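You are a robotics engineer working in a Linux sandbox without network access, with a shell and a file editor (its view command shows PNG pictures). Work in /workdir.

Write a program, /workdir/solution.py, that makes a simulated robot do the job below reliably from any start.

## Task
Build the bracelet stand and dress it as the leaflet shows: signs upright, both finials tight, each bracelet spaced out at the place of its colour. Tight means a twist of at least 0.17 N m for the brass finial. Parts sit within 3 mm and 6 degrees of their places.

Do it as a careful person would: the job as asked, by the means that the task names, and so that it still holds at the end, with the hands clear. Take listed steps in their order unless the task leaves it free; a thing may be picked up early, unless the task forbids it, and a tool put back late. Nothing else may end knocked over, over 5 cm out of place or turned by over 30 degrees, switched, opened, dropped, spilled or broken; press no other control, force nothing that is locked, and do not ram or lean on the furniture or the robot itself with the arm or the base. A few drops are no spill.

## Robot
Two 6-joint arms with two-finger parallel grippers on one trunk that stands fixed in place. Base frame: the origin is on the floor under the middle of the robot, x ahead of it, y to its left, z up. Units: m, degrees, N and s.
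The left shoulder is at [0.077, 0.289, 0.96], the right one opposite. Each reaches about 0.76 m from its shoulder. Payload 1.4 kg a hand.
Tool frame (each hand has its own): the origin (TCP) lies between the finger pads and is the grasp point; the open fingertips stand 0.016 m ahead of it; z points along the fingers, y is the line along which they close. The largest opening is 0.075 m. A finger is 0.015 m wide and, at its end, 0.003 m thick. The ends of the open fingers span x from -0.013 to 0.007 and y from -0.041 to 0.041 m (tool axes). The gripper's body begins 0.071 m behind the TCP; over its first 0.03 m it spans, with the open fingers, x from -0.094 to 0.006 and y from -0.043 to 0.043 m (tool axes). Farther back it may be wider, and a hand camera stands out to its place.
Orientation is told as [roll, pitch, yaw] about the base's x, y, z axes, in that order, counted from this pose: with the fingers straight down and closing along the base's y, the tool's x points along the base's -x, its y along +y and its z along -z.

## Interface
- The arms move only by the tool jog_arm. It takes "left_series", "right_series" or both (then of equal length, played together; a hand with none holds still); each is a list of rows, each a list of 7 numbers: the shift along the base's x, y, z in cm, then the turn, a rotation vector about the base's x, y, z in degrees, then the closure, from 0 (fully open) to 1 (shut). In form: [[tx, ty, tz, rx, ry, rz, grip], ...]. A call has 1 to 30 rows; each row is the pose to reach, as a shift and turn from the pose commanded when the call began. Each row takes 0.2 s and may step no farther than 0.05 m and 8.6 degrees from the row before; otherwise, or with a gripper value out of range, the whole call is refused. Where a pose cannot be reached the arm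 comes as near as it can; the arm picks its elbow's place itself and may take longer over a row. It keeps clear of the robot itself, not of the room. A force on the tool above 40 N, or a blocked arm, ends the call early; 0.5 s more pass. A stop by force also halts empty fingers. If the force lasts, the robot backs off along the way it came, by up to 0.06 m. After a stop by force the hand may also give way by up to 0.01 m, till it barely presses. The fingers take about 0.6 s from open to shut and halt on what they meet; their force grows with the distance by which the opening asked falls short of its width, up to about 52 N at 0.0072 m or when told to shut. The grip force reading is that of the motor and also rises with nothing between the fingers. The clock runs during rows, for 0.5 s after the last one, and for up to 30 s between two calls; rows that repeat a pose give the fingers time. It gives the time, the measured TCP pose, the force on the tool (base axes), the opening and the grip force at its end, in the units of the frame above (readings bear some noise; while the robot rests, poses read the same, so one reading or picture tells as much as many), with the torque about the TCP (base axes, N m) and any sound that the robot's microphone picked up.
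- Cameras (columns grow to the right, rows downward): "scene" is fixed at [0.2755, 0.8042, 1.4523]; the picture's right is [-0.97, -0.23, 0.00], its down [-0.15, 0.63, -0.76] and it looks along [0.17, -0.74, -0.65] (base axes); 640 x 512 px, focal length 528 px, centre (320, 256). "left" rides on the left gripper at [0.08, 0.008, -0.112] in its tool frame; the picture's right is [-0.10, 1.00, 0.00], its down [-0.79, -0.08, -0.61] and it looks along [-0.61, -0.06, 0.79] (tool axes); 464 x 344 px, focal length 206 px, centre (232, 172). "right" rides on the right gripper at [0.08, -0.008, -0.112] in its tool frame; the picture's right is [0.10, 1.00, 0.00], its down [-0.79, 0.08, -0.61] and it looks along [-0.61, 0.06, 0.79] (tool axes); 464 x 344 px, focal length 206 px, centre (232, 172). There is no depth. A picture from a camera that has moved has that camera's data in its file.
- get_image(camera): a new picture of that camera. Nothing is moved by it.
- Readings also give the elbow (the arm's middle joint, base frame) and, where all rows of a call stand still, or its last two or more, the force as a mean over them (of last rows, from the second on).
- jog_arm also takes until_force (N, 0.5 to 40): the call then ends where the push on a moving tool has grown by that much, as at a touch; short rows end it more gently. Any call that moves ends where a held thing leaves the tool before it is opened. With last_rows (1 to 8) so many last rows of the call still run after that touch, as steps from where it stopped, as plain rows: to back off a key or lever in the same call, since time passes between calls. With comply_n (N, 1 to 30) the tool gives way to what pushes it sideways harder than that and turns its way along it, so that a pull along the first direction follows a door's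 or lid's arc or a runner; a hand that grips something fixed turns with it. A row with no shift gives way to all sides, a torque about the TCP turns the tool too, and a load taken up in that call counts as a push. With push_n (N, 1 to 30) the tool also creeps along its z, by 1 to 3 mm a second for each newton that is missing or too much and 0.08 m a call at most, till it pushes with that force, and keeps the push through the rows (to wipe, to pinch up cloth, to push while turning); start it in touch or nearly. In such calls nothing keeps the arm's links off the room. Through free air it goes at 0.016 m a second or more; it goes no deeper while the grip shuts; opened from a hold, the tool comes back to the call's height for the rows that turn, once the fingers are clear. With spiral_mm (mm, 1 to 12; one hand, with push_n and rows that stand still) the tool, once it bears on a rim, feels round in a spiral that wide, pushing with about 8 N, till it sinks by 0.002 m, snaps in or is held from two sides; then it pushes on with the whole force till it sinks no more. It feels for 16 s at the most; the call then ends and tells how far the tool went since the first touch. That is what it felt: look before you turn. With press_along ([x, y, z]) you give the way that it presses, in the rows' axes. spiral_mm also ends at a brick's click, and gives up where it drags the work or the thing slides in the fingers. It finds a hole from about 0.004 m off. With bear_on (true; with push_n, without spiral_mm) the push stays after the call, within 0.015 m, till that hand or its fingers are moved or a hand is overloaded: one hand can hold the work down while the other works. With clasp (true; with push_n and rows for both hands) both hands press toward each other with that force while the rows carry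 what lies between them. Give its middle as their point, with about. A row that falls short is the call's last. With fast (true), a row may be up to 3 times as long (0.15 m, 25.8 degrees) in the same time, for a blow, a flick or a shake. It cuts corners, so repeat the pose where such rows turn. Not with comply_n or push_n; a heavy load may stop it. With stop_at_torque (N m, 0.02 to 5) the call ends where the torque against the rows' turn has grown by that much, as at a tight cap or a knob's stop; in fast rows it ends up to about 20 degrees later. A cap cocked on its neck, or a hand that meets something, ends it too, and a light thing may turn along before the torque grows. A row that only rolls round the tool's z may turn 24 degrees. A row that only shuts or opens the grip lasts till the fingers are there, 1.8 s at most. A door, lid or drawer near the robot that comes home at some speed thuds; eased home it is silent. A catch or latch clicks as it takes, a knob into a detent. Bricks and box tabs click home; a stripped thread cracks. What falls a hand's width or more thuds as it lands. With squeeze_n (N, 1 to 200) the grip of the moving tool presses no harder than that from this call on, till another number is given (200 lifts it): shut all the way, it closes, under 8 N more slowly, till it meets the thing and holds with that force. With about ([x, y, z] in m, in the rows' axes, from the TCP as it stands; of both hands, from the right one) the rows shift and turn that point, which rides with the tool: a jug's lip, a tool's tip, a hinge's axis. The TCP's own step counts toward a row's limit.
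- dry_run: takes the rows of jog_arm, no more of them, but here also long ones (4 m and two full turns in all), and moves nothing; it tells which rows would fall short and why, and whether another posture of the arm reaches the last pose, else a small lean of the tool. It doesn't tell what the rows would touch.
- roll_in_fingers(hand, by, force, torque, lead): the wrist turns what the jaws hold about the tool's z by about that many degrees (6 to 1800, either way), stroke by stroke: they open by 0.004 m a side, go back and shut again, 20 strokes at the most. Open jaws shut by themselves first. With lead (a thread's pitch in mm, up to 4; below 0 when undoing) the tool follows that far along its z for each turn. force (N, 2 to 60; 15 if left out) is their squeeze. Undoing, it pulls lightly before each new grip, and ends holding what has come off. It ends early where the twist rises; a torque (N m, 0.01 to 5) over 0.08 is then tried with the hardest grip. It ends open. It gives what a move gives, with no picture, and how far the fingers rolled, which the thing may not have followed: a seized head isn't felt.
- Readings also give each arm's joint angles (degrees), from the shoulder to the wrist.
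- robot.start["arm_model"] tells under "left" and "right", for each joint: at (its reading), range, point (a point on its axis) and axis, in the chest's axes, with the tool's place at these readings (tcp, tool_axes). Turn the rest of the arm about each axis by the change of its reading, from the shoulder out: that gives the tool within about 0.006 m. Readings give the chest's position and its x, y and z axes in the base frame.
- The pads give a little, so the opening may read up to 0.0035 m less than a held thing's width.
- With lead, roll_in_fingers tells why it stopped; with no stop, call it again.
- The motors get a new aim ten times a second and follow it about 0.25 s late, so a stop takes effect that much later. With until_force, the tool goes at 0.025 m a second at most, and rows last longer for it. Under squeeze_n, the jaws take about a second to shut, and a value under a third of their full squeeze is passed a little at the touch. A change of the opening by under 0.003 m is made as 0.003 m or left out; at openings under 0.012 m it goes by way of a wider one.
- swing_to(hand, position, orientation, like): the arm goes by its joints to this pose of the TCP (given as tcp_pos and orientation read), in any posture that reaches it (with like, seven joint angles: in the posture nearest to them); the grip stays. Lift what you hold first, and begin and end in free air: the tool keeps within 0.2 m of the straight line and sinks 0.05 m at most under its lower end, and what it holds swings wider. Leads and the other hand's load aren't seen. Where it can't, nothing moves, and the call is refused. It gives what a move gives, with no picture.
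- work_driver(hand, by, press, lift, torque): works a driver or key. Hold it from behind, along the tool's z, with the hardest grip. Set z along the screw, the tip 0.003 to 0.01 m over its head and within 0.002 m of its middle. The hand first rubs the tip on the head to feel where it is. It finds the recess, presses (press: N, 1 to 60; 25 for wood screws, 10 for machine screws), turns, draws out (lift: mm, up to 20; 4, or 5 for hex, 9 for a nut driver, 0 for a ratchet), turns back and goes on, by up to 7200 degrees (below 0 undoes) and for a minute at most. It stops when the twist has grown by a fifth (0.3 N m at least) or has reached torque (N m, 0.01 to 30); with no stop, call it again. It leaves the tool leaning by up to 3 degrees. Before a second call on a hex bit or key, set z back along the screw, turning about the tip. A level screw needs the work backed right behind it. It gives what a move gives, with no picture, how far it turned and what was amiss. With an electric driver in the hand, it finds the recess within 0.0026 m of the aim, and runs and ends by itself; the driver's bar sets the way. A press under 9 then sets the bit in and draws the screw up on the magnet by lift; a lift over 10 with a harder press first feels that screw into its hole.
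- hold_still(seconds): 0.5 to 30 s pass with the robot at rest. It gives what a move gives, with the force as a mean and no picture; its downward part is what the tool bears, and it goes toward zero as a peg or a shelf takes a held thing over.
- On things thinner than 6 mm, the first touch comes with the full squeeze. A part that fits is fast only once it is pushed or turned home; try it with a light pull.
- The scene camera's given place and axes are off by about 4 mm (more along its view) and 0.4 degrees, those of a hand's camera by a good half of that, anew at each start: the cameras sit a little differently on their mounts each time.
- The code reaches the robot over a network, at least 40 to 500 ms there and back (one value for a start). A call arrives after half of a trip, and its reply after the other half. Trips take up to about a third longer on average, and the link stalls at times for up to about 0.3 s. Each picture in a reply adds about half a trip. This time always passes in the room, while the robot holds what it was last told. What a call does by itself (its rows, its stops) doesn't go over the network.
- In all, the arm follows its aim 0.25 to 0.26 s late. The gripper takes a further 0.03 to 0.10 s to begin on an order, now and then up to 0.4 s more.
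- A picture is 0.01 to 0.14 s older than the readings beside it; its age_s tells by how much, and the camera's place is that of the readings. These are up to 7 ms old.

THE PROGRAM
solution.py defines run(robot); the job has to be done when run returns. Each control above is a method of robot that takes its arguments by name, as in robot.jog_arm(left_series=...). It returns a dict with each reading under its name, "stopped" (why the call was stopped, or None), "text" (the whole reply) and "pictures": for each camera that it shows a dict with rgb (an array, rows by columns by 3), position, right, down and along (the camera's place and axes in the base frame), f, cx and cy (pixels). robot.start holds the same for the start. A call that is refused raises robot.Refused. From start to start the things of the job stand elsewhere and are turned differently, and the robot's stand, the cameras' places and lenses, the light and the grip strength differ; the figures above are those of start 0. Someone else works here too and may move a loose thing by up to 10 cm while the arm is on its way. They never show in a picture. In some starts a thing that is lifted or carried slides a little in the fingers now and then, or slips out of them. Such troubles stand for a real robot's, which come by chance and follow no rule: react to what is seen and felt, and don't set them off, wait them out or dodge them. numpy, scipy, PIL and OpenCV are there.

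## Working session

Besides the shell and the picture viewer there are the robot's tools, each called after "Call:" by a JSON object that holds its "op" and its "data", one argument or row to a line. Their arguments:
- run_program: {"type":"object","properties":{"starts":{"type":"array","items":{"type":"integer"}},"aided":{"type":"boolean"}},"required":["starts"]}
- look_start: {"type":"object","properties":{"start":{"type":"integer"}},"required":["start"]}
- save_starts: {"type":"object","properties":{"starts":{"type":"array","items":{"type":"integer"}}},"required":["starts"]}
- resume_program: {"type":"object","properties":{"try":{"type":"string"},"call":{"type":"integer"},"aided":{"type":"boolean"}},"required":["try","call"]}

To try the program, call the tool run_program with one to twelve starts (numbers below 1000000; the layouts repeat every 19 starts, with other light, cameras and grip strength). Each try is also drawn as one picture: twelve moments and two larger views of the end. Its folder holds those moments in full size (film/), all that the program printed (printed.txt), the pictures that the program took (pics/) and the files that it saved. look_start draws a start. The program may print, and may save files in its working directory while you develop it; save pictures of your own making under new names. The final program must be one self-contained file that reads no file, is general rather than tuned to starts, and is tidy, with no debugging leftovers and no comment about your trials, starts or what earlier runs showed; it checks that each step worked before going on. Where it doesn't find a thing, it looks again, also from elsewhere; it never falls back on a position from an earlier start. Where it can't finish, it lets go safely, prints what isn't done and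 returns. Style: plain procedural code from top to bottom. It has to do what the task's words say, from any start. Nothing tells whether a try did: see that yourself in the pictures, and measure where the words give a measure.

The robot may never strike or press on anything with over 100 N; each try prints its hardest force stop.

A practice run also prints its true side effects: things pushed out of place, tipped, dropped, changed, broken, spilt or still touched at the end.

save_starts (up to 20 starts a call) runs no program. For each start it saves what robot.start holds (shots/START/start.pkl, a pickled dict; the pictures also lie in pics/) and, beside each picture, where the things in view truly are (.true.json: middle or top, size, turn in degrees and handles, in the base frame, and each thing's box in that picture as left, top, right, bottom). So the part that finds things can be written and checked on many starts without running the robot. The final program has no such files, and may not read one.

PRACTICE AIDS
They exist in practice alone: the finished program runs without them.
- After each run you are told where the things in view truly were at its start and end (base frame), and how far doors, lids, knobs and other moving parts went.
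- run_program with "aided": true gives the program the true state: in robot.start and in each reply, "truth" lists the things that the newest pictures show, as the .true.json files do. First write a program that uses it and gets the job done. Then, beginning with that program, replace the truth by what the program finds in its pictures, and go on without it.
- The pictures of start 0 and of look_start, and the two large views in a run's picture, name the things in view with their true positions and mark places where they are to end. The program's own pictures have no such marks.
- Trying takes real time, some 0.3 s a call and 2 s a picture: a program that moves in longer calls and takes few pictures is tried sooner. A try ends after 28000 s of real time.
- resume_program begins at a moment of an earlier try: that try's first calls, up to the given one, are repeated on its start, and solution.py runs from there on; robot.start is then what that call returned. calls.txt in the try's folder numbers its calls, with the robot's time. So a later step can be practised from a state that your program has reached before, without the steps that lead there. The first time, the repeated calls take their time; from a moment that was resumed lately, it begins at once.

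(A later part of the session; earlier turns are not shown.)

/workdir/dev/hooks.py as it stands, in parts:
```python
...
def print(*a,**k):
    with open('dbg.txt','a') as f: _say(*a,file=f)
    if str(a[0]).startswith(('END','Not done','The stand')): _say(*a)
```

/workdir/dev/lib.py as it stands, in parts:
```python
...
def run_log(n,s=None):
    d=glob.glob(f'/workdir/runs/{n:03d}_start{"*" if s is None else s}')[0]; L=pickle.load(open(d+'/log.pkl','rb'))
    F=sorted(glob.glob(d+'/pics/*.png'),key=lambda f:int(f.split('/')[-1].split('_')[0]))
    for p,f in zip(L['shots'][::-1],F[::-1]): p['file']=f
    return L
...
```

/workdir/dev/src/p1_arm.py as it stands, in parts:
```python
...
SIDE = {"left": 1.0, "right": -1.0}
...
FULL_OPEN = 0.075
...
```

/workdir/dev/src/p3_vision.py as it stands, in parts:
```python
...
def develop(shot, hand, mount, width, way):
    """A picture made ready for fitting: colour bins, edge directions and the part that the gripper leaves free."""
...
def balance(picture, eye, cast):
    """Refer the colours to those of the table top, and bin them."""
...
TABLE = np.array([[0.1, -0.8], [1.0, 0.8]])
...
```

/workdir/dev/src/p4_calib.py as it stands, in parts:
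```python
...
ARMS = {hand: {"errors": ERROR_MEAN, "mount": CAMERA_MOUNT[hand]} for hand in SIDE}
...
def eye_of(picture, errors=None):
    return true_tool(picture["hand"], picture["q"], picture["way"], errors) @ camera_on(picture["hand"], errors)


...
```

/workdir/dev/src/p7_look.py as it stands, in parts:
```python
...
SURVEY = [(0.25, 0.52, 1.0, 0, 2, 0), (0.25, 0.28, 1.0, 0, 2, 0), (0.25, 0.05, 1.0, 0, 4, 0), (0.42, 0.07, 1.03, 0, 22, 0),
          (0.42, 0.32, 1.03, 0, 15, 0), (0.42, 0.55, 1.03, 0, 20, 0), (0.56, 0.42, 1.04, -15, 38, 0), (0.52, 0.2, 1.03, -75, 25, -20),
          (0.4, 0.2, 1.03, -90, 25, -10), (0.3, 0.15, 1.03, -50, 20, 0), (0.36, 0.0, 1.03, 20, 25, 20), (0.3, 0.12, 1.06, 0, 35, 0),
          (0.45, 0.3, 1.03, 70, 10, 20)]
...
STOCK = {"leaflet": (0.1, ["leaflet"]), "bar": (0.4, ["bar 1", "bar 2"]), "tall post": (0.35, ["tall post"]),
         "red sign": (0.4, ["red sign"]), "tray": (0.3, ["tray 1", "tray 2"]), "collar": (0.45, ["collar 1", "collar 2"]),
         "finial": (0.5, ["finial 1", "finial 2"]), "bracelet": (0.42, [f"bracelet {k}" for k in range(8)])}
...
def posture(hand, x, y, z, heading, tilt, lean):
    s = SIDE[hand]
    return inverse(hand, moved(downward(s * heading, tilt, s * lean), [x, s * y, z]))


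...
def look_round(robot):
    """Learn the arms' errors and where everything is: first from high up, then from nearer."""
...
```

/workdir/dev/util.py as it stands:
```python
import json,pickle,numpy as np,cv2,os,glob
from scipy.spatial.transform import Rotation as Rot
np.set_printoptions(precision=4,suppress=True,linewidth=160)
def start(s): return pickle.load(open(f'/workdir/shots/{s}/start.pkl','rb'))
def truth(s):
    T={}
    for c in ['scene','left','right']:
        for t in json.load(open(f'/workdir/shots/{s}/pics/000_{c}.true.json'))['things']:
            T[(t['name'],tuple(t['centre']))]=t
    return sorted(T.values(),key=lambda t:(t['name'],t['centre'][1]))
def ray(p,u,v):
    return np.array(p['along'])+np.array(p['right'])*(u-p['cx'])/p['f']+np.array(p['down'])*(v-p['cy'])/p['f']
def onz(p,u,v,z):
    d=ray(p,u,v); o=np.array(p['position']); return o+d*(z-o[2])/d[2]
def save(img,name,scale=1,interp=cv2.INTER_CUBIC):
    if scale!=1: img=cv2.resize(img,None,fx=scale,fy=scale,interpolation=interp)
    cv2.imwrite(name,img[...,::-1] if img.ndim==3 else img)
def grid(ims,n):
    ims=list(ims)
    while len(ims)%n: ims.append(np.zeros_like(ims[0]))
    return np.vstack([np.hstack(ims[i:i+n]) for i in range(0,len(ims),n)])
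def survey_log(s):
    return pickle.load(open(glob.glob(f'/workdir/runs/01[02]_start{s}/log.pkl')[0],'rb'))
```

```bash
cd /workdir/dev; cat src/p5_room.py src/p6_move.py; grep -n "def save" -A6 util.py; grep -n "def grid" -A8 util.py
```

```text
# ---------------------------------------------------------------- room to move

RANDOM = np.random.default_rng(3)
THINGS = {"trunk": {"kind": "trunk", "pose": np.eye(4), "state": "fixed"}}
# A finger row by row: tool z, the x where it begins, and its thickness (mm).
FINGER = [(16, -9, 3), (8, -14, 4.5), (0, -19, 6), (-10, -26, 8), (-20, -37, 11), (-30, -49, 15), (-40, -69, 19), (-48, -92, 22)]
FINGER_POINTS = np.array([[x, y, z, 0] for z, low, thick in FINGER for x in np.linspace(low, 6, 3 - low // 40) for y in (0, thick)]) / 1000
BODY_BALLS = np.array([[x, y, -86, 15] for x in (-79, -56, -32, -9) for y in (-28, 0, 28)]
                      + [[x, y, z, 0] for x in (-94, 6) for y in (-43, -21, 0, 21, 43) for z in (-71, -101)]
                      + [[-44, 0, z, 34] for z in (-115, -140, -166)] + [[x, 0, -122, 10] for x in (10, 30, 50)]) / 1000


def arm_balls(hand, q, width):
    """Centres (..., n, 3) and radii of balls that cover an arm from the elbow to the fingertips,
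    and the centres of the hand's balls as the robot itself reckons them."""
    elbow, knuckle, wrist, tool = chain(hand, q + ARMS[hand]["errors"][0])
    finger = FINGER_POINTS + [0, width / 2, 0, 0]
    own = np.vstack([finger, finger * [1, -1, 1, 1], BODY_BALLS, [0.085, 0.008 * SIDE[hand], -0.119, 0.02]])
    forearm = np.stack([elbow + part * (knuckle - elbow) for part in (0, 0.25, 0.5, 0.75, 1)], -2)
    centres = np.concatenate([put(true_tool(hand, q), own[:, :3]), put(wrist, [[-0.045, 0, 0], [0, 0, -0.037]]), forearm], -2)
    return centres, np.r_[own[:, 3], 0.04, 0.04, 0.06, 0.06, 0.055, 0.05, 0.05], put(forward(hand, q), own[:, :3])


def room_round(points, radii, skip=(), close=()):
    """The least distance from each set of points (..., n, 3) to the table and the things, up to 0.04 m.
    The things named as close are meant to be come near, so their distance counts for more."""
    flat, radii = points.reshape(-1, 3), np.broadcast_to(radii, points.shape[:-1]).ravel()
    room = np.full(len(flat), 0.04)
    if "table" not in skip:
        room = np.minimum(room, (flat[:, 2] - radii - TABLE_Z) * (8 if "table" in close else 1))
    for name, thing in THINGS.items():
        if name not in skip and thing["state"] != "held":
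            frames, halves, middles = SHAPES[thing["kind"]]["solids"]
            near = np.linalg.norm(flat - thing["pose"][:3, 3], axis=1) - radii < SHAPES[thing["kind"]]["radius"] + 0.04
            if near.any():
                apart = distance_to((thing["pose"] @ frames, halves, middles), flat[near]) - radii[near]
                room[near] = np.minimum(room[near], apart * (8 if name in close else 1))
    return room.reshape(points.shape[:-1]).min(-1, initial=0.04)


def arm_room(hand, q, width, skip=(), close=()):
    """The same for an arm, which also has to keep off both shoulders and the robot's guard round its trunk."""
    centres, radii, reckoned = arm_balls(hand, q, width)
    guard = distance_to(SHAPES["guard"]["solids"], reckoned.reshape(-1, 3)).reshape(reckoned.shape[:-1]) - radii[:-7] - 0.008
    other = np.linalg.norm(centres - shoulder(OTHER[hand]), axis=-1) - radii - 0.11
    own = np.linalg.norm(centres[..., :-5, :] - shoulder(hand), axis=-1) - radii[:-5] - 0.075
    return np.min([room_round(centres, radii, skip, close), other.min(-1), own.min(-1), guard.min(-1)], 0)


def thing_room(kind, poses, skip=(), close=()):
    """The same for a thing at these poses."""
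    form = SHAPES[kind]
    return room_round(put(poses, np.vstack([form["edges"][:90, :3], form["skin"][:40, :3]])), 0.0, skip, close)


def load_room(hand, q):
    """The room round an arm as it now grips, with what it holds."""
    arm = ARMS[hand]
    room = arm_room(hand, q, max(arm["width"], FULL_OPEN * (1 - arm["grip"])))
    return np.minimum(room, thing_room(THINGS[arm["held"]]["kind"], true_tool(hand, q) @ arm["hold"])) if arm["held"] else room


def strain(q):
    """How awkward a posture is; infinite if it is out of range."""
    margin = np.minimum(q - JOINT_RANGE[:, 0], JOINT_RANGE[:, 1] - q) - [0, 0, 20, 0, 10, 0]
    cost = (np.maximum(1 - margin / 20, 0) ** 2).sum(-1) + (((q - [0, 30, 80, 40, 90, 0]) / [150, 150, 150, 200, 120, 250]) ** 2).sum(-1)
    return np.where((margin > 2.5).all(-1), cost, np.inf)


def is_free(hand, a, b, ends, wanted):
    """Whether the straight way between two postures has the wanted room, of which less is asked near the route's ends."""
    q = np.linspace(a, b, int(np.abs(b - a).max() / 1.5) + 2)
    asked = np.min([room - 0.003 + 0.002 * np.maximum(np.abs(q - end).max(1) - 3, 0) for end, room in ends], 0)
    return all((load_room(hand, q[k::4]) > np.minimum(asked[k::4], wanted)).all() for k in range(min(4, len(q))))


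def shortest_free(hand, nodes, ends, wanted):
    """The shortest free way from the first of these postures to the second by way of the others, or None."""
    lengths = np.linalg.norm((nodes[:, None] - nodes) * [1, 1, 1, 0.6, 0.6, 0.3], axis=-1) + 8
    free = set()
    for _ in range(300):
        before = dijkstra(lengths, indices=1, directed=False, return_predecessors=True)[1]
        if before[0] < 0:
            break
        way = [0]
        while way[-1] != 1:
            way.append(before[way[-1]])
        for i, j in zip(way, way[1:]):
            if (i, j) not in free and not is_free(hand, nodes[i], nodes[j], ends, wanted):
                lengths[i, j] = lengths[j, i] = np.inf
                break
            free.add((i, j))
        else:
            return list(nodes[way[1:]])
    return None


def roomy(hand, poses, wanted):
    """The postures for those of these tool poses that the arm reaches with the wanted room."""
    q = joints_for(hand, poses)
    q = q[np.isfinite(strain(q))]
    return q[load_room(hand, q) > wanted]


def route(hand, start, goal, wanted):
    """Postures by which the arm gets from one posture to another with the wanted room; None if there are none.
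    Ways that go up or back from both ends are tried first, then detours, and last ways high over everything."""
    ends = [(q, load_room(hand, q)) for q in (start, goal)]
    if is_free(hand, start, goal, ends, wanted):
        return [goal]
    exits = [moved(T, length * unit(way)) for T in true_tool(hand, np.array([start, goal])) for length in (0.03, 0.07, 0.12, 0.18, 0.25)
             for way in (AXES[2], -T[:3, 2], AXES[2] + 0.6 * unit((shoulder(hand) - T[:3, 3]) * [1, 1, 0]))]
    nodes = np.vstack([start, goal, roomy(hand, np.array(exits), 0.0)])
    first, second = RANDOM.choice(nodes, (2, 600))
    tools = true_tool(hand, first + RANDOM.random((600, 1)) * (second - first))
    steps = (RANDOM.normal(size=(600, 6)) * [50, 50, 60, 12, 12, 15] + [-20, 0, 50, 0, 0, 0]) * RANDOM.uniform(0.1, 1.6, (600, 1))
    detours = roomy(hand, pose(rot(steps[:, 3:]) @ tools[:, :3, :3], tools[:, :3, 3] + steps[:, :3] / 1000), wanted + 0.003)
    high = roomy(hand, np.array([moved(downward(SIDE[hand] * heading, tilt), shoulder(hand) + rot(SIDE[hand] * heading * AXES[2]) @ [reach, 0, 0.12])
                                 for heading in range(-75, 51, 25) for reach, tilt in ((0.26, 25), (0.42, 40))]), wanted)
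    for more in (detours[:0], detours[:25], high, np.vstack([high, detours[25:100]])):
        if corners := shortest_free(hand, np.vstack([nodes, more]), ends, wanted):
            return corners
    return None


# ---------------------------------------------------------------- moving the arms

STIFFNESS = np.array([80, 80, 80, 10, 10, 10.0])
TOOL_FLIP = np.diag([-1.0, 1, -1])


def mishaps(robot):
    """The errors after which a step is tried again; a LookupError ends the job."""
    return RuntimeError, ValueError, robot.Refused


def note(reply):
    """Keep both arms' readings, and the way in which each joint last moved."""
    for hand, arm in ARMS.items():
        R = Rotation.from_euler("xyz", reply[hand + "_orientation"], degrees=True).as_matrix() @ TOOL_FLIP
        q = inverse(hand, pose(R, reply[hand + "_tcp_pos"]))
        step = q - arm.get("q", q)
        arm["way"] = np.where(np.abs(step) > 0.15, np.sign(step), arm.get("way", 0.0))
        arm["q"], arm["width"], arm["twist"] = q, reply[hand + "_width"], reply[hand + "_torque"][2]


def tool_of(hand):
    return true_tool(hand, ARMS[hand]["q"], ARMS[hand]["way"])


def swing(robot, hand, q):
    """Send the arm to a posture near by, which also makes its aim known again."""
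    T, now = forward(hand, q), ARMS[hand]["q"]
    angles = Rotation.from_matrix(T[:3, :3] @ TOOL_FLIP).as_euler("xyz", degrees=True)
    note(robot.swing_to(hand=hand, position=T[:3, 3].tolist(), orientation=angles.tolist(), like=np.insert(now, 2, 0).tolist()))
    ARMS[hand]["aim"] = np.array(q)


def play(robot, hand, aims, **options):
    """Give the motors these aims one after another, with rows in between where a step is too long."""
    arm, rows = ARMS[hand], []
    aims = np.clip(aims, JOINT_RANGE[:, 0] + 0.3, JOINT_RANGE[:, 1] - 0.3)
    for a, b in zip(np.vstack([arm["aim"], aims]), aims):
        length, angle = gap(forward(hand, a), forward(hand, b))
        rows += list(np.linspace(a, b, int(max(length / 0.04, angle / 7, np.abs(b - a).max() / 8)) + 2)[1:])
    for part in np.array_split(rows, (len(rows) + 29) // 30):
        start, tools = forward(hand, arm["aim"]), forward(hand, part)
        series = np.c_[100 * (tools[:, :3, 3] - start[:3, 3]), turn_of(tools @ inv(start)), np.full(len(part), arm["grip"])]
        reply = robot.jog_arm(**{hand + "_series": series.tolist()}, **options)
        note(reply)
        arm["aim"] = part[-1]
        if trouble := reply["stopped"] or [reply[key] for key in reply if "out of reach" in key]:
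            swing(robot, hand, arm["q"])
            raise RuntimeError(f"the {hand} arm was stopped: {trouble}")
    return reply


def lead(hand, q, way):
    """How far beyond a posture the aim has to lie for joints that move this way to get there against friction."""
    torque = weight_torque(hand, q)
    band = [0.55, 0.38, 0.46, 0.78, 0.84, 0.8] + np.abs(torque) * [0, 0.13, 0.11, 0.29, 0.6, 0]
    return way * band + [0, -0.2, 0.18, 0, 0, 0] + torque * [0, 0.003, 0.08, 0, 0.9, 0]


def bearing(hand, q, wrench, point):
    """How far beyond a posture the aim has to lie for the arm to bear with this force and torque on a point in the room."""
    force, lever = wrench[:3], point - true_tool(hand, q)[:3, 3]
    return np.degrees(jacobian(hand, q).T @ np.r_[force, wrench[3:] + np.cross(lever, force)] / STIFFNESS)


def follow(robot, hand, postures, extra=0.0):
    """Lead the joints through these postures, one a row, and let them rest at the last."""
    path, way, ways = np.vstack([ARMS[hand]["q"], postures]), np.zeros(6), []
    for k in range(1, len(path)):
        ahead = path[min(k + 1, len(path) - 1)] - path[k - 1]
        way = np.where(np.abs(ahead) > 0.06, np.sign(ahead), way)
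        ways.append(way)
    aims = path[1:] + lead(hand, path[1:], np.array(ways)) + extra
    return play(robot, hand, np.vstack([aims, aims[-1], aims[-1], aims[-1] - lead(hand, path[-1], way) + lead(hand, path[-1], 0)]))


def eased(length, angle, pace):
    """Fractions of a way, one a row, that start and end gently."""
    t = np.linspace(0, 1, int(max(length / pace, angle / (180 * pace))) + 4)[1:]
    return 6 * t ** 2 - 8 * t ** 3 + 3 * t ** 4


def glide(robot, hand, goal, pace=0.012):
    """Move the tool in a straight line to a pose."""
    start = tool_of(hand)
    way = np.sign(joints_for(hand, goal) - ARMS[hand]["q"])
    postures = joints_for(hand, blend(start, goal, eased(*gap(start, goal), pace)), way)
    if not np.isfinite(postures).all():
        raise RuntimeError(f"out of the {hand} arm's reach")
    follow(robot, hand, postures)


def travel(robot, hand, goal):
    """Move the arm to a posture by a free way; the narrower the way, the slower."""
    start = ARMS[hand]["q"]
    for wanted in (0.025, 0.012, 0.005):
        if corners := route(hand, start, goal, wanted):
            legs = [a + eased(np.abs(b - a).max() / 180, 0, 0.007 + 0.6 * wanted)[:, None] * (b - a) for a, b in zip([start] + corners, corners)]
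            return follow(robot, hand, np.vstack(legs))
    raise RuntimeError(f"no free way for the {hand} arm")


def grip(robot, hand, opening, squeeze=200):
    """Set the fingers to an opening; at 0 they close on what is between them."""
    ARMS[hand]["grip"] = float(np.clip(1 - opening / FULL_OPEN, 0, 1))
    play(robot, hand, [ARMS[hand]["aim"]] * 3, squeeze_n=squeeze)


def snap(robot, hand):
    """Take a picture with a hand's camera."""
    arm = ARMS[hand]
    picture = develop(robot.get_image(camera=hand)["pictures"][hand], hand, arm["mount"], arm["width"], arm["way"])
    if "cast" in arm:
        balance(picture, eye_of(picture), arm["cast"])
    return picture
15:def save(img,name,scale=1,interp=cv2.INTER_CUBIC):
16-    if scale!=1: img=cv2.resize(img,None,fx=scale,fy=scale,interpolation=interp)
17-    cv2.imwrite(name,img[...,::-1] if img.ndim==3 else img)
18-def grid(ims,n):
19-    ims=list(ims)
20-    while len(ims)%n: ims.append(np.zeros_like(ims[0]))
21-    return np.vstack([np.hstack(ims[i:i+n]) for i in range(0,len(ims),n)])
18:def grid(ims,n):
19-    ims=list(ims)
20-    while len(ims)%n: ims.append(np.zeros_like(ims[0]))
21-    return np.vstack([np.hstack(ims[i:i+n]) for i in range(0,len(ims),n)])
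22-def survey_log(s):
23-    return pickle.load(open(glob.glob(f'/workdir/runs/01[02]_start{s}/log.pkl')[0],'rb'))
```

```bash
cd /workdir/dev; cat src/pd_job.py; cat dry.py
```

```text
# ---------------------------------------------------------------- the job

def built():
    return ["base"] + [name for name, thing in THINGS.items() if thing["state"] == "placed"]


def spare_for(step):
    return 0.007 if step["family"] == "sign" else 0.016


def mate_of(step):
    P = THINGS["base"]["pose"] @ step["place"]
    return min((name for name in built() if THINGS[name]["kind"] == step["mate"]), key=lambda name: gap(THINGS[name]["pose"], P)[0])


def stations_on_stand(name, step, grasps):
    base, close = THINGS["base"]["pose"], [] if step["family"] == "bracelet" else built()
    return stations(name, base @ step["place"], grasps, base[:3, :3] @ step["out"], spare_for(step), close, 0.012)


def suits(name, step):
    thing = THINGS[name]
    return step["part"] in (name, thing["kind"]) and thing["state"] != "placed" and thing.get("misfit", "") != step["post"]


def best_pick(step):
    """The part that is fetched for a step, the (hand, grasp) that serves both to pick it up and to fit it, if there is one,
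    and its stations where it lies and on the stand."""
    options = []
    for name in [name for name in THINGS if suits(name, step)]:
        wanted = stations_on_stand(name, step, grasps_of(name, True))
        picks = picks_of(name, usable(wanted))
        key, cost = cheapest(picks, wanted)
        options.append((min(cost, 100) + 100 * (not wanted), name, key, picks, wanted))
    return min(options, key=lambda option: option[0])[1:]


def stretch_for(step, todo):
    """Where the base has to stand for a step."""
    base = THINGS["base"]
    if step["family"] != "sign" or stands_in(FAR):
        return FAR if step["family"] == "sign" else NEAR
    now = base["pose"]
    relocate("base", now if stands_in(NEAR) else on_plan(places_in(NEAR)[6]), "loose")
    fine = all(best_pick(other)[1] for other in todo if other["family"] == "sign")
    relocate("base", now, "loose")
    return NEAR if fine else FAR


def fetch(robot, step):
    """Pick up a part for this step with a grasp that also serves at its place, or make such a grasp possible."""
    name, key, picks, wanted = best_pick(step)
    if not wanted:
        raise RuntimeError("no hand can put it in its place")
    if key:
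        take(robot, name, key, picks[key])
    else:
        park(robot, name, wanted, [plan_of(THINGS["base"]["pose"])])


def try_fit(robot, hand, P, step):
    """One try at bringing the held part to its place and fitting it. Tells whether it worked."""
    fit = {"bracelet": thread, "finial": set_on_stud}.get(step["family"], insert)
    hover = moved(P, THINGS["base"]["pose"][:3, :3] @ step["out"] + SAG * (fit is thread))
    try:
        travel(robot, hand, joints_for(hand, hover @ inv(ARMS[hand]["hold"])))
        dbg("MARK", "hover " + step["part"], hand, P)
        return fit(robot, hand, P, step, mate_of(step))
    except mishaps(robot) as trouble:
        if has_lost(hand) or not is_all_known():
            raise
        print(f"{step['part']}: {trouble}")
        return fit is set_on_stud and gap(held_pose(hand), P)[0] < 0.02 and is_fast(robot, hand, mate_of(step))


def deliver(robot, hand, step):
    """Take the held part to its place and fit it, or put it down if it is held amiss."""
    arm, name, base = ARMS[hand], ARMS[hand]["held"], THINGS["base"]["pose"]
    for step["attempt"] in range(7):
        withdraw(robot, hand, step)
        if step["attempt"] == 6 or not suits(name, step) or not (found := stations_on_stand(name, step, {(hand, 0): arm["grasp"]})):
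            break
        _, P, back, _ = found[hand, 0]
        if try_fit(robot, hand, P, step):
            step.update(by=name, turns=0.0, resisted=0)
            return let_go(robot, hand, P, back, spare_for(step), "placed")
    if suits(name, step) or not step["attempt"]:
        park(robot, name, stations_on_stand(name, step, grasps_of(name, True)) or any_fitting(name), [plan_of(base)])


def rehang(robot, step):
    """Take a bracelet that hangs beside its place, and hang it anew."""
    name, place = step["by"], THINGS["base"]["pose"] @ step["place"]
    if not (found := stations(name, THINGS[name]["pose"], grasps_of(name, True), SAG, 0.01, built())):
        raise RuntimeError("no hand can shift it")
    key = min(found, key=lambda key: found[key][0])
    if take(robot, name, key, found[key], SAG):
        P = min(place @ HANDLING["bracelet"][2], key=lambda P: gap(P, held_pose(key[0]))[1])
        hang(robot, key[0], P, step, mate_of(step))
        let_go(robot, key[0], P, found[key][2], 0.01, "placed")


def miss_of(step, T):
    """How far (m) a part at this pose is from its place, in that place's axes; a bracelet's x runs along its bar."""
    return (inv(THINGS["base"]["pose"] @ step["place"]) @ T)[:3, 3]


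def skew_of(step, T):
    """The angle between a bracelet's axis and that of its bar."""
    return np.degrees(np.arccos(min(abs((THINGS["base"]["pose"] @ step["place"])[:3, 0] @ T[:3, 0]), 1)))


def is_seated(step, T):
    """Whether a part at this pose is in its place; for a bracelet, anywhere on its half of the bar will do."""
    slack = {"bracelet": [0.085, 0.01, 0.007], "finial": [0.009, 0.009, 0.008], "bar": [0.009, 0.009, 0.003]}
    return (np.abs(miss_of(step, T)) < slack.get(step["family"], [0.004, 0.004, 0.003])).all()


def review(steps):
    """Open the steps whose part is no longer placed, and count a part as placed that has dropped into its place."""
    for step in steps:
        if step["by"] and THINGS[step["by"]]["state"] != "placed":
            step["by"] = None
        if not step["by"] and not any(suits(name, step) for name in THINGS):
            for thing in THINGS.values():
                thing.pop("misfit", None)
        for name, thing in THINGS.items():
            if not step["by"] and suits(name, step) and thing["state"] == "loose" and is_seated(step, thing["pose"]):
                step["by"], thing["state"] = name, "placed"


def see_part(robot, step):
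    """The pose of a placed part, seen from where the nearer hand is or else from other sides; None if it isn't there.
    At the final check it is measured from two sides."""
    name, hung, views, fits = step["by"], step["family"] == "bracelet", [], []
    thing, hand = THINGS[name], min(SIDE, key=lambda hand: gap(tool_of(hand), THINGS[name]["pose"])[0])
    centre, place = middle_of(thing["kind"], thing["pose"]), THINGS["base"]["pose"] @ step["place"]
    spread, trust, least = ([5, 1, 0.5, 1, 1, 7], 0.0, 0.25) if hung else ([2] * 6, 0.08, 0.3)
    for again in range(3 + step["done"]):
        across = abs(unit((tool_of(hand) @ camera_on(hand))[:3, 3] - centre) @ place[:3, 0]) < 0.65 or not hung
        near = across and not again and not step["done"] and np.linalg.norm(tool_of(hand)[:3, 3] - centre) < 0.13
        hand = hand if near else nearer_hand(centre)
        if view := glance(robot, hand) if near else look_at(robot, hand, centre, 0.19, views, [name], place[:3, 0] * hung):
            views.append(view)
            offset = anchor(robot, hand, mate_of(step), view["picture"])
            seen, merit = track(thing["kind"], offset @ thing["pose"], [view_with_load(hand, view["picture"], name)],
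                                spread, offset @ pose(place[:3, :3], centre), trust)
            dbg("CHECK", name, 1000 * miss_of(step, inv(offset) @ seen), skew_of(step, inv(offset) @ seen), merit)
            if merit > least and is_seated(step, inv(offset) @ seen):
                fits.append(inv(offset) @ seen)
        if len(fits) > step["done"]:
            break
    return blend(fits[0], fits[-1], [0.5])[0] if fits else None


def is_in_place(robot, step):
    """Look whether a part is where it belongs. A bracelet that hangs beside its place or askew is hung anew."""
    name, seen = step["by"], see_part(robot, step)
    dbg("TRUE", step)
    if seen is None:
        THINGS[name]["state"] = "guessed"
        find_again(robot, name)
        review([step])
        return bool(step["by"]) and step["family"] != "bracelet"
    if step["family"] == "bracelet" and (abs(miss_of(step, seen)[0]) > 0.0015 + 0.0003 * step["done"] or skew_of(step, seen) > 3.5):
        THINGS[name]["pose"], step["done"] = seen, False
        rehang(robot, step)
        return False
    return True


def next_step(todo):
    """The first step that is open; of those that the leaflet shows together, one that is begun goes first."""
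    held = holding() and ARMS[holding()]["held"]
    begun = lambda step: step["by"] or held and suits(held, step)
    return next((step for step in todo if step["family"] == todo[0]["family"] != "bracelet" and begun(step)), todo[0])


def make_ready(robot, step, todo):
    """Stand the base where a step needs it as long as it can be gripped, and clear the room round it before the first bar."""
    kinds = [THINGS[name]["kind"] for name in built()]
    if not set(kinds) & set(POSTS):
        place_base(robot, stretch_for(step, todo))
    if step["family"] == "bar" and "bar" not in kinds:
        clear_round(robot)


def advance(robot, step, todo):
    """Do the next thing that a step needs. Tells whether the step is then done."""
    if not step["by"] and not holding():
        make_ready(robot, step, todo)
    if not step["by"] and not holding() and is_all_known():
        fetch(robot, step)
    if not step["by"] and holding():
        deliver(robot, holding(), step)
    if step["by"] and step["family"] == "finial" and step["resisted"] < 2:
        tighten(robot, step, mate_of(step))
    return bool(step["by"]) and is_in_place(robot, step)


def assemble(robot, todo):
    """Work through the steps, with further tries after any mishap; those that are done leave the list."""
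    tries = 0
    while todo and (tries := tries + 1) <= 16:
        dbg("MARK", "step " + todo[0]["part"], todo)
        try:
            recover(robot)
            review(todo)
            if advance(robot, step := next_step(todo), todo):
                step["done"], tries = True, 0
                todo[:] = [other for other in todo if other is not step]
        except mishaps(robot) as trouble:
            print(f"{todo[0]['part']}: {trouble}")


def stand_clear(robot, todo):
    """Put down what is still held, and take both arms away from the stand."""
    for _ in range(4):
        try:
            recover(robot, False)
            if hand := holding():
                for step in todo[:1]:
                    withdraw(robot, hand, step)
                put_aside(robot, ARMS[hand]["held"], [plan_of(THINGS["base"]["pose"])])
            for hand in SIDE:
                make_way(robot, hand)
            return
        except mishaps(robot) as trouble:
            print(trouble)
    if hand := holding():
        grip(robot, hand, FULL_OPEN)


def run(robot):
    steps = leaflet_steps()
    todo = list(steps)
    for arm in ARMS.values():
        arm.update(grip=0.0, held=None)
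    note(robot.start)
    try:
        for hand in SIDE:
            swing(robot, hand, posture(hand, *SURVEY[0]))
        look_round(robot)
        assemble(robot, todo)
        if not todo:
            todo += sorted((step for step in steps if step["family"] == "bracelet"), key=lambda step: step["place"][1, 3] > 0)
            assemble(robot, todo)
    except (LookupError, *mishaps(robot)) as trouble:
        print(trouble)
    stand_clear(robot, todo)
    print("Not done: " + ", ".join(step["part"] for step in todo) if todo else "The stand is built and dressed.")
"""kinematic dry run: dry.py layouts [drop chance] [seed]"""
exec(open('/workdir/dev/lib.py').read())
import traceback
np.set_printoptions(precision=2,suppress=True,linewidth=200)
class R:
    class Refused(Exception): pass
OUT=[]; CH=float(sys.argv[2]) if len(sys.argv)>2 else 0; SEED=int(sys.argv[3]) if len(sys.argv)>3 else 0
def dbg(*a):
    if a[0]=='park': OUT.append('park(%s %s)'%(a[1],a[4]))
    if a[0]=='slide': OUT.append('slide(%.0f,%.0f %s)'%(a[2][0]*1000,a[2][1]*1000,a[3]))
def follow(robot,hand,postures,extra=0): ARMS[hand]['q']=postures[-1]
def relax(*a): pass
def grip(robot,hand,opening,squeeze=200):
    a=ARMS[hand]; a['grip']=float(np.clip(1-opening/FULL_OPEN,0,1)); a['width']=min(opening,FULL_OPEN)
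def snap(*a): return None
def see_hold(*a): pass
def take(robot,name,key,station,out=LIFT):
    hand,(_,P,back,(G,width,_))=key[0],station; arm=ARMS[hand]; THINGS[name]['tried'].append(key)
    make_way(robot,hand); grip(robot,hand,width+.02); travel(robot,hand,joints_for(hand,moved(P@G,back))); glide(robot,hand,P@G)
    arm.update(held=name,hold=inv(G),grasp=station[3],grip=1.,width=width); THINGS[name]['state']='held'; glide(robot,hand,moved(P@G,out)); return True
def try_fit(robot,hand,P,step):
    name=ARMS[hand]['held']; travel(robot,hand,joints_for(hand,moved(P,THINGS['base']['pose'][:3,:3]@step['out'])@inv(ARMS[hand]['hold'])))
    if name not in DROPPED and rng.random()<CH:
        DROPPED.add(name); a,b=THINGS[name]['pose'][:3,3],P[:3,3]; ARMS[hand]['width']=0; AT[name]=a+(b-a)*rng.uniform(.1,1); raise RuntimeError('drop')
    if step['family']!='bracelet' and not best_ways(hand,entry_for(step),P@shift(z=step['depth']),step['post']): OUT.append('NOWAY '+step['part']); return False
    carry(robot,hand,P); return True
def tighten(robot,step,mate):
    P=THINGS['base']['pose']@step['place']; hand,yaws=max([(h,stroke_of(h,P,step['by'],mate)) for h in SIDE],key=lambda s:len(s[1]))
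    if len(yaws)<8: raise RuntimeError('no room to turn it')
    step['resisted']=2; OUT.append('turn%d'%(5*len(yaws))); make_way(robot,hand); grip(robot,hand,.04); travel(robot,hand,joints_for(hand,about_stud(P,.045,yaws[:1])[0]@TURNING_GRASP[0]))
def is_in_place(robot,step): OUT.append('+'+step['part'].split()[0][:4]); return True
def stroke_base(robot,rows):
    (hand,g),count=best_stroke(rows); G,width,_=BASE_GRASPS[g]; THINGS['base']['tried'].append((hand,g)); make_way(robot,hand); grip(robot,hand,width+.016)
    travel(robot,hand,joints_for(hand,moved(THINGS['base']['pose']@G,LIFT))); relocate('base',on_plan(rows[count-1]),'loose'); ARMS[hand]['q']=joints_for(hand,moved(THINGS['base']['pose']@G,LIFT))
def push(robot,name,hand,tools,step):
    OUT.append('push(%s %s)'%(name,np.round(step[:2]*1000))); make_way(robot,hand); grip(robot,hand,0); travel(robot,hand,joints_for(hand,tools[0])); ARMS[hand]['q']=joints_for(hand,tools[-1]); relocate(name,moved(THINGS[name]['pose'],step),'loose'); return False
def close_views(*a): return []
def find_again(robot,name):
    t=THINGS[name]; k=t['kind']
    if name in AT:
        c=AT.pop(name)
        for j in range(999):
            rest=rng.choice([r for r in RESTS[k] if not(r in('standing','on edge') or r=='upright' and k in list(SHAFT)+list(SLOT_Y)+['bracelet'])]); p=c+rng.normal(size=3)*(.03+j*.001); p[2]=floor_at(p[None])[0]
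            T=spin(z=rng.uniform(0,360))@RESTS[k][rest][0]; T=moved(T,p-middle_of(k,T)*[1,1,0])
            if thing_room(k,T,['table',name])>-.0002 and on_table(p,.02): break
        OUT.append('[%s at %d,%d,%d %s]'%(name,*p*1000,rest))
    else:
        T=t['pose']; rest,T0=min([(r,v[0]@a) for r,v in RESTS[k].items() for a in HANDLING[k][2]],key=lambda e:-(e[1][2,:3]@T[2,:3]))
        up=put(pose(T[:3,:3]),[T0[2,:3]])[0]; ax=np.cross(up,UP); T=turned(T,unit(ax)*np.degrees(np.arcsin(np.linalg.norm(ax))),middle_of(k,T)); T=moved(T,(TABLE_Z+T0[2,3]-T[2,3])*UP); OUT.append('->'+rest)
    t['rest']=rest; relocate(name,T,'loose')
_print=print
def print(s): OUT.append('!'+str(s)+'!')
for s in eval(sys.argv[1]):
    world(s); rng=np.random.default_rng(100*SEED+s); DROPPED,AT=set(),{}; OUT[:]=[]; t0=time.process_time(); todo=leaflet_steps()
    for h in SIDE: ARMS[h].update(way=0.,held=None)
    try: assemble(R,todo); stand_clear(R,todo)
    except Exception: OUT.append(traceback.format_exc(limit=-3))
    o=[x for i,x in enumerate(OUT) if not(i and x==OUT[i-1] and x[0]=='!')]
    _print(s,'FAIL' if todo else 'ok','%.0fs'%(time.process_time()-t0),' '.join(o).replace(' bracelet','').replace("'",''),flush=True)
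```

```bash
cd /workdir/dev; export OMP_NUM_THREADS=1 OPENBLAS_NUM_THREADS=1; cat > replay.py <<'E'
"""replay.py RUN START : look_round on the recorded pictures"""
exec(open('/workdir/dev/lib.py').read())
np.set_printoptions(precision=3,suppress=True,linewidth=200)
n,s=int(sys.argv[1]),int(sys.argv[2]); L=run_log(n,s); S=list(L['shots'])
class Out(Exception): pass
def travel(robot,hand,q): ARMS[hand]['q']=np.array(q)
def grip(robot,hand,o,squeeze=200): ARMS[hand].update(width=o,grip=1-o/FULL_OPEN)
def snap(robot,hand):
    if not S or S[0]['cam']!=hand: raise Out(len(S))
    p=S.pop(0); p=dict(p,rgb=cv2.imread(p['file'])[...,::-1].copy()); arm=ARMS[hand]
    pic=develop(p,hand,arm['mount'],p['w'],p['way']); arm['q']=pic['q']; arm['way']=p['way']
    if 'cast' in arm: balance(pic,eye_of(pic),arm['cast'])
    return pic
_accept=accept
def accept(kind,found,views,extra=0.):
    print(len(L['shots'])-len(S),kind,'need',STOCK[kind][0]+extra,[(round(m,2),*(T[:3,3]*1000).astype(int).tolist()) for m,r,T in sorted(found,key=lambda e:-e[0])[:9]],flush=True)
    return _accept(kind,found,views,extra)
for h in SIDE: ARMS[h].update(q=posture(h,*SURVEY[0]),way=0.,held=None,grip=0.,width=FULL_OPEN)
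try: look_round(None); print('ok')
except (Out,RuntimeError) as e: print('END',repr(e))
print(TABLE)
E
python replay.py 58 22 > /tmp/r22.txt & python replay.py 58 21 > /tmp/r21.txt; wait; cat /tmp/r22.txt /tmp/r21.txt
```

```text
40 leaflet need 0.1 [(0.56, 743, 68, 740), (0.43, 734, 150, 740), (0.35, 751, -30, 740), (0.3, 759, -123, 740), (0.24, 732, 189, 739), (0.13, 760, -220, 740)]
40 bar need 0.4 [(0.69, 494, -131, 763), (0.66, 427, 277, 763)]
40 tall post need 0.35 [(0.48, 609, 406, 744)]
62 leaflet need 0.1 [(0.54, 742, 54, 741), (0.41, 732, 158, 742), (0.34, 752, -19, 737), (0.28, 756, -127, 738), (0.23, 729, 236, 739), (0.11, 762, -214, 738)]
62 bar need 0.4 [(0.71, 426, 276, 763), (0.68, 493, -131, 763), (0.25, 426, 262, 763)]
62 tall post need 0.35 [(0.35, 621, 401, 747)]
62 red sign need 0.4 [(0.48, 571, -99, 772)]
62 bracelet need 0.52 [(0.76, 356, 60, 749), (0.7, 441, 595, 750), (0.67, 539, 435, 772), (0.65, 387, -225, 778), (0.61, 362, 357, 776), (0.58, 366, 406, 776), (0.57, 387, -176, 775), (0.47, 388, -127, 774), (0.38, 360, 409, 772)]
62 tray need 0.3 [(0.67, 366, 429, 747), (0.56, 387, -154, 747), (0.51, 368, 477, 747), (0.38, 369, 403, 747), (0.34, 358, 429, 747), (0.26, 370, 501, 748)]
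62 bracelet need 0.42 [(0.58, 387, -129, 777), (0.02, 381, -87, 774), (0.01, 369, 450, 781), (-0.03, 365, 499, 780)]
62 collar need 0.45 [(0.53, 728, 609, 744), (0.37, 657, 269, 744)]
62 finial need 0.5 [(0.69, 474, -342, 751), (0.66, 561, -254, 751), (0.41, 646, 267, 751)]
62 collar need 0.5 [(0.64, 655, 271, 744), (0.28, 657, 271, 744), (0.26, 649, 264, 744), (0.24, 735, 610, 744), (0.08, 670, 388, 744), (0.07, 667, 386, 744), (0.04, 555, 432, 744), (0.04, 685, 386, 744), (0.04, 668, 391, 744)]
62 tall post need 0.35 [(0.35, 621, 401, 747)]
62 tall post need 0.35 [(0.35, 621, 401, 747)]
64 tall post need 0.35 [(0.35, 621, 401, 747)]
END RuntimeError('not found: tall post')
[[ 0.292 -0.504]
 [ 0.942  0.796]]
40 leaflet need 0.1 [(0.54, 619, -30, 738), (0.32, 608, -118, 736), (0.32, 628, 57, 741), (0.29, 635, 109, 740), (0.16, 598, -210, 739), (0.1, 701, 38, 737)]
40 bar need 0.4 [(0.62, 399, -308, 762), (0.6, 628, 357, 762)]
40 tall post need 0.35 [(0.45, 508, 260, 743), (0.17, 207, -665, 744), (0.09, 276, 659, 742), (0.07, 237, 644, 745), (0.02, 183, 620, 745), (-0.0, 278, -619, 745)]
62 leaflet need 0.1 [(0.58, 615, -46, 741), (0.47, 626, 57, 742), (0.41, 613, -105, 734), (0.25, 638, 124, 743), (0.2, 601, -212, 738), (0.15, 704, 59, 735)]
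62 bar need 0.4 [(0.72, 399, -308, 762), (0.52, 626, 357, 763)]
62 tall post need 0.35 [(0.53, 502, 259, 744), (0.23, 207, -665, 744), (0.06, 295, -649, 745), (0.06, 255, 656, 747), (-0.02, 231, 645, 744), (-0.03, 183, 619, 746)]
62 red sign need 0.4 [(0.57, 467, -247, 772)]
62 bracelet need 0.52 [(0.83, 257, -147, 749), (0.79, 335, 152, 750), (0.74, 239, 403, 749), (0.7, 343, -325, 771), (0.63, 281, -373, 777), (0.58, 376, 339, 776), (0.49, 338, -214, 772), (0.42, 229, 161, 749), (0.34, 303, -371, 774)]
62 tray need 0.3 [(0.67, 377, 315, 747), (0.67, 281, -301, 747), (0.51, 378, 294, 748), (0.48, 281, -349, 747), (0.41, 376, 337, 748), (0.34, 282, -275, 748)]
62 bracelet need 0.42 [(0.19, 371, 284, 775), (0.11, 276, -272, 775), (0.11, 372, 241, 770), (0.1, 275, -329, 780), (0.07, 278, -235, 774), (0.06, 372, 384, 774)]
62 collar need 0.45 [(0.64, 547, 465, 744), (0.6, 693, 233, 744)]
62 finial need 0.5 [(0.72, 621, -320, 751), (0.71, 670, -396, 751)]
62 bracelet need 0.47 [(0.83, 240, 154, 750), (0.83, 240, 154, 750), (0.82, 240, 154, 750), (0.8, 239, 155, 750), (0.79, 239, 154, 750), (0.58, 243, 403, 749), (0.5, 242, 409, 750), (0.43, 862, 168, 749), (0.38, 246, 410, 750)]
62 bracelet need 0.47 [(0.52, 342, -334, 770), (0.39, 354, -322, 774), (0.34, 327, -357, 777), (0.29, 218, 134, 772), (0.29, 229, 142, 771), (0.28, 216, 133, 770), (0.28, 215, 177, 774), (0.28, 225, 137, 768), (0.27, 226, 140, 773)]
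71 bracelet need 0.52 [(0.49, 338, -214, 772), (0.43, 293, -373, 777), (0.4, 340, -341, 774), (0.39, 237, 165, 749), (0.33, 344, -326, 750), (0.3, 293, -365, 750), (0.25, 218, 159, 749), (0.23, 209, 149, 776), (0.2, 240, 140, 749)]
71 bracelet need 0.42 [(0.11, 276, -272, 775), (0.1, 275, -329, 780), (0.07, 365, 282, 775), (0.07, 278, -235, 774), (0.05, 370, 252, 773), (0.04, 372, 384, 774)]
71 bracelet need 0.47 [(0.65, 239, 158, 750), (0.59, 336, 157, 749), (0.58, 241, 407, 750), (0.56, 241, 160, 750), (0.55, 234, 155, 750), (0.48, 332, 158, 750), (0.43, 862, 168, 749), (0.4, 229, 152, 749), (0.39, 327, 153, 750)]
71 bracelet need 0.47 [(0.52, 342, -334, 770), (0.39, 354, -322, 774), (0.35, 197, 166, 771), (0.34, 327, -357, 777), (0.25, 214, 145, 774), (0.24, 212, 180, 773), (0.24, 228, 145, 771), (0.23, 212, 181, 774), (0.23, 223, 165, 773)]
77 bracelet need 0.52 [(0.49, 338, -214, 772), (0.43, 293, -373, 777), (0.4, 237, 165, 749), (0.31, 226, 157, 749), (0.31, 345, -330, 750), (0.3, 293, -365, 750), (0.21, 222, 162, 775), (0.19, 345, -385, 749), (0.19, 524, 652, 775)]
77 bracelet need 0.42 [(0.11, 276, -272, 775), (0.1, 275, -329, 780), (0.07, 278, -235, 774), (0.06, 366, 284, 776), (0.04, 372, 384, 774), (0.02, 370, 250, 775)]
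77 bracelet need 0.47 [(0.67, 240, 158, 750), (0.58, 241, 407, 750), (0.55, 336, 157, 749), (0.55, 331, 156, 750), (0.43, 862, 168, 749), (0.42, 231, 160, 749), (0.38, 228, 158, 750), (0.37, 860, 173, 750), (0.35, 242, 394, 749)]
77 bracelet need 0.47 [(0.52, 342, -334, 770), (0.39, 354, -322, 774), (0.34, 327, -357, 777), (0.31, 206, 153, 768), (0.3, 209, 154, 771), (0.29, 197, 170, 775), (0.28, 217, 184, 771), (0.28, 209, 151, 775), (0.27, 218, 143, 771)]
83 bracelet need 0.52 [(0.46, 339, -214, 773), (0.41, 237, 165, 749), (0.31, 226, 157, 749), (0.24, 207, 157, 774), (0.21, 303, -370, 776), (0.2, 292, -371, 749), (0.2, 293, -379, 749), (0.19, 368, 332, 749), (0.18, 510, 653, 774)]
83 bracelet need 0.42 [(0.16, 287, -284, 771), (0.12, 278, -229, 774), (0.08, 281, -317, 776), (0.05, 370, 282, 775), (0.04, 372, 384, 774), (0.02, 370, 250, 775)]
83 bracelet need 0.47 [(0.59, 242, 159, 749), (0.58, 241, 407, 750), (0.43, 862, 168, 749), (0.37, 860, 173, 750), (0.37, 327, 159, 749), (0.35, 242, 394, 749), (0.33, 338, 161, 749), (0.31, 847, 168, 749), (0.3, 155, 391, 749)]
83 bracelet need 0.47 [(0.48, 341, -336, 770), (0.31, 354, -327, 773), (0.31, 197, 170, 775), (0.3, 217, 145, 771), (0.28, 221, 154, 770), (0.27, 224, 178, 777), (0.26, 207, 163, 776), (0.26, 219, 186, 772), (0.26, 195, 192, 773)]
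END RuntimeError('not found: bracelet 7')
[[ 0.188 -0.648]
 [ 0.838  0.648]]
```

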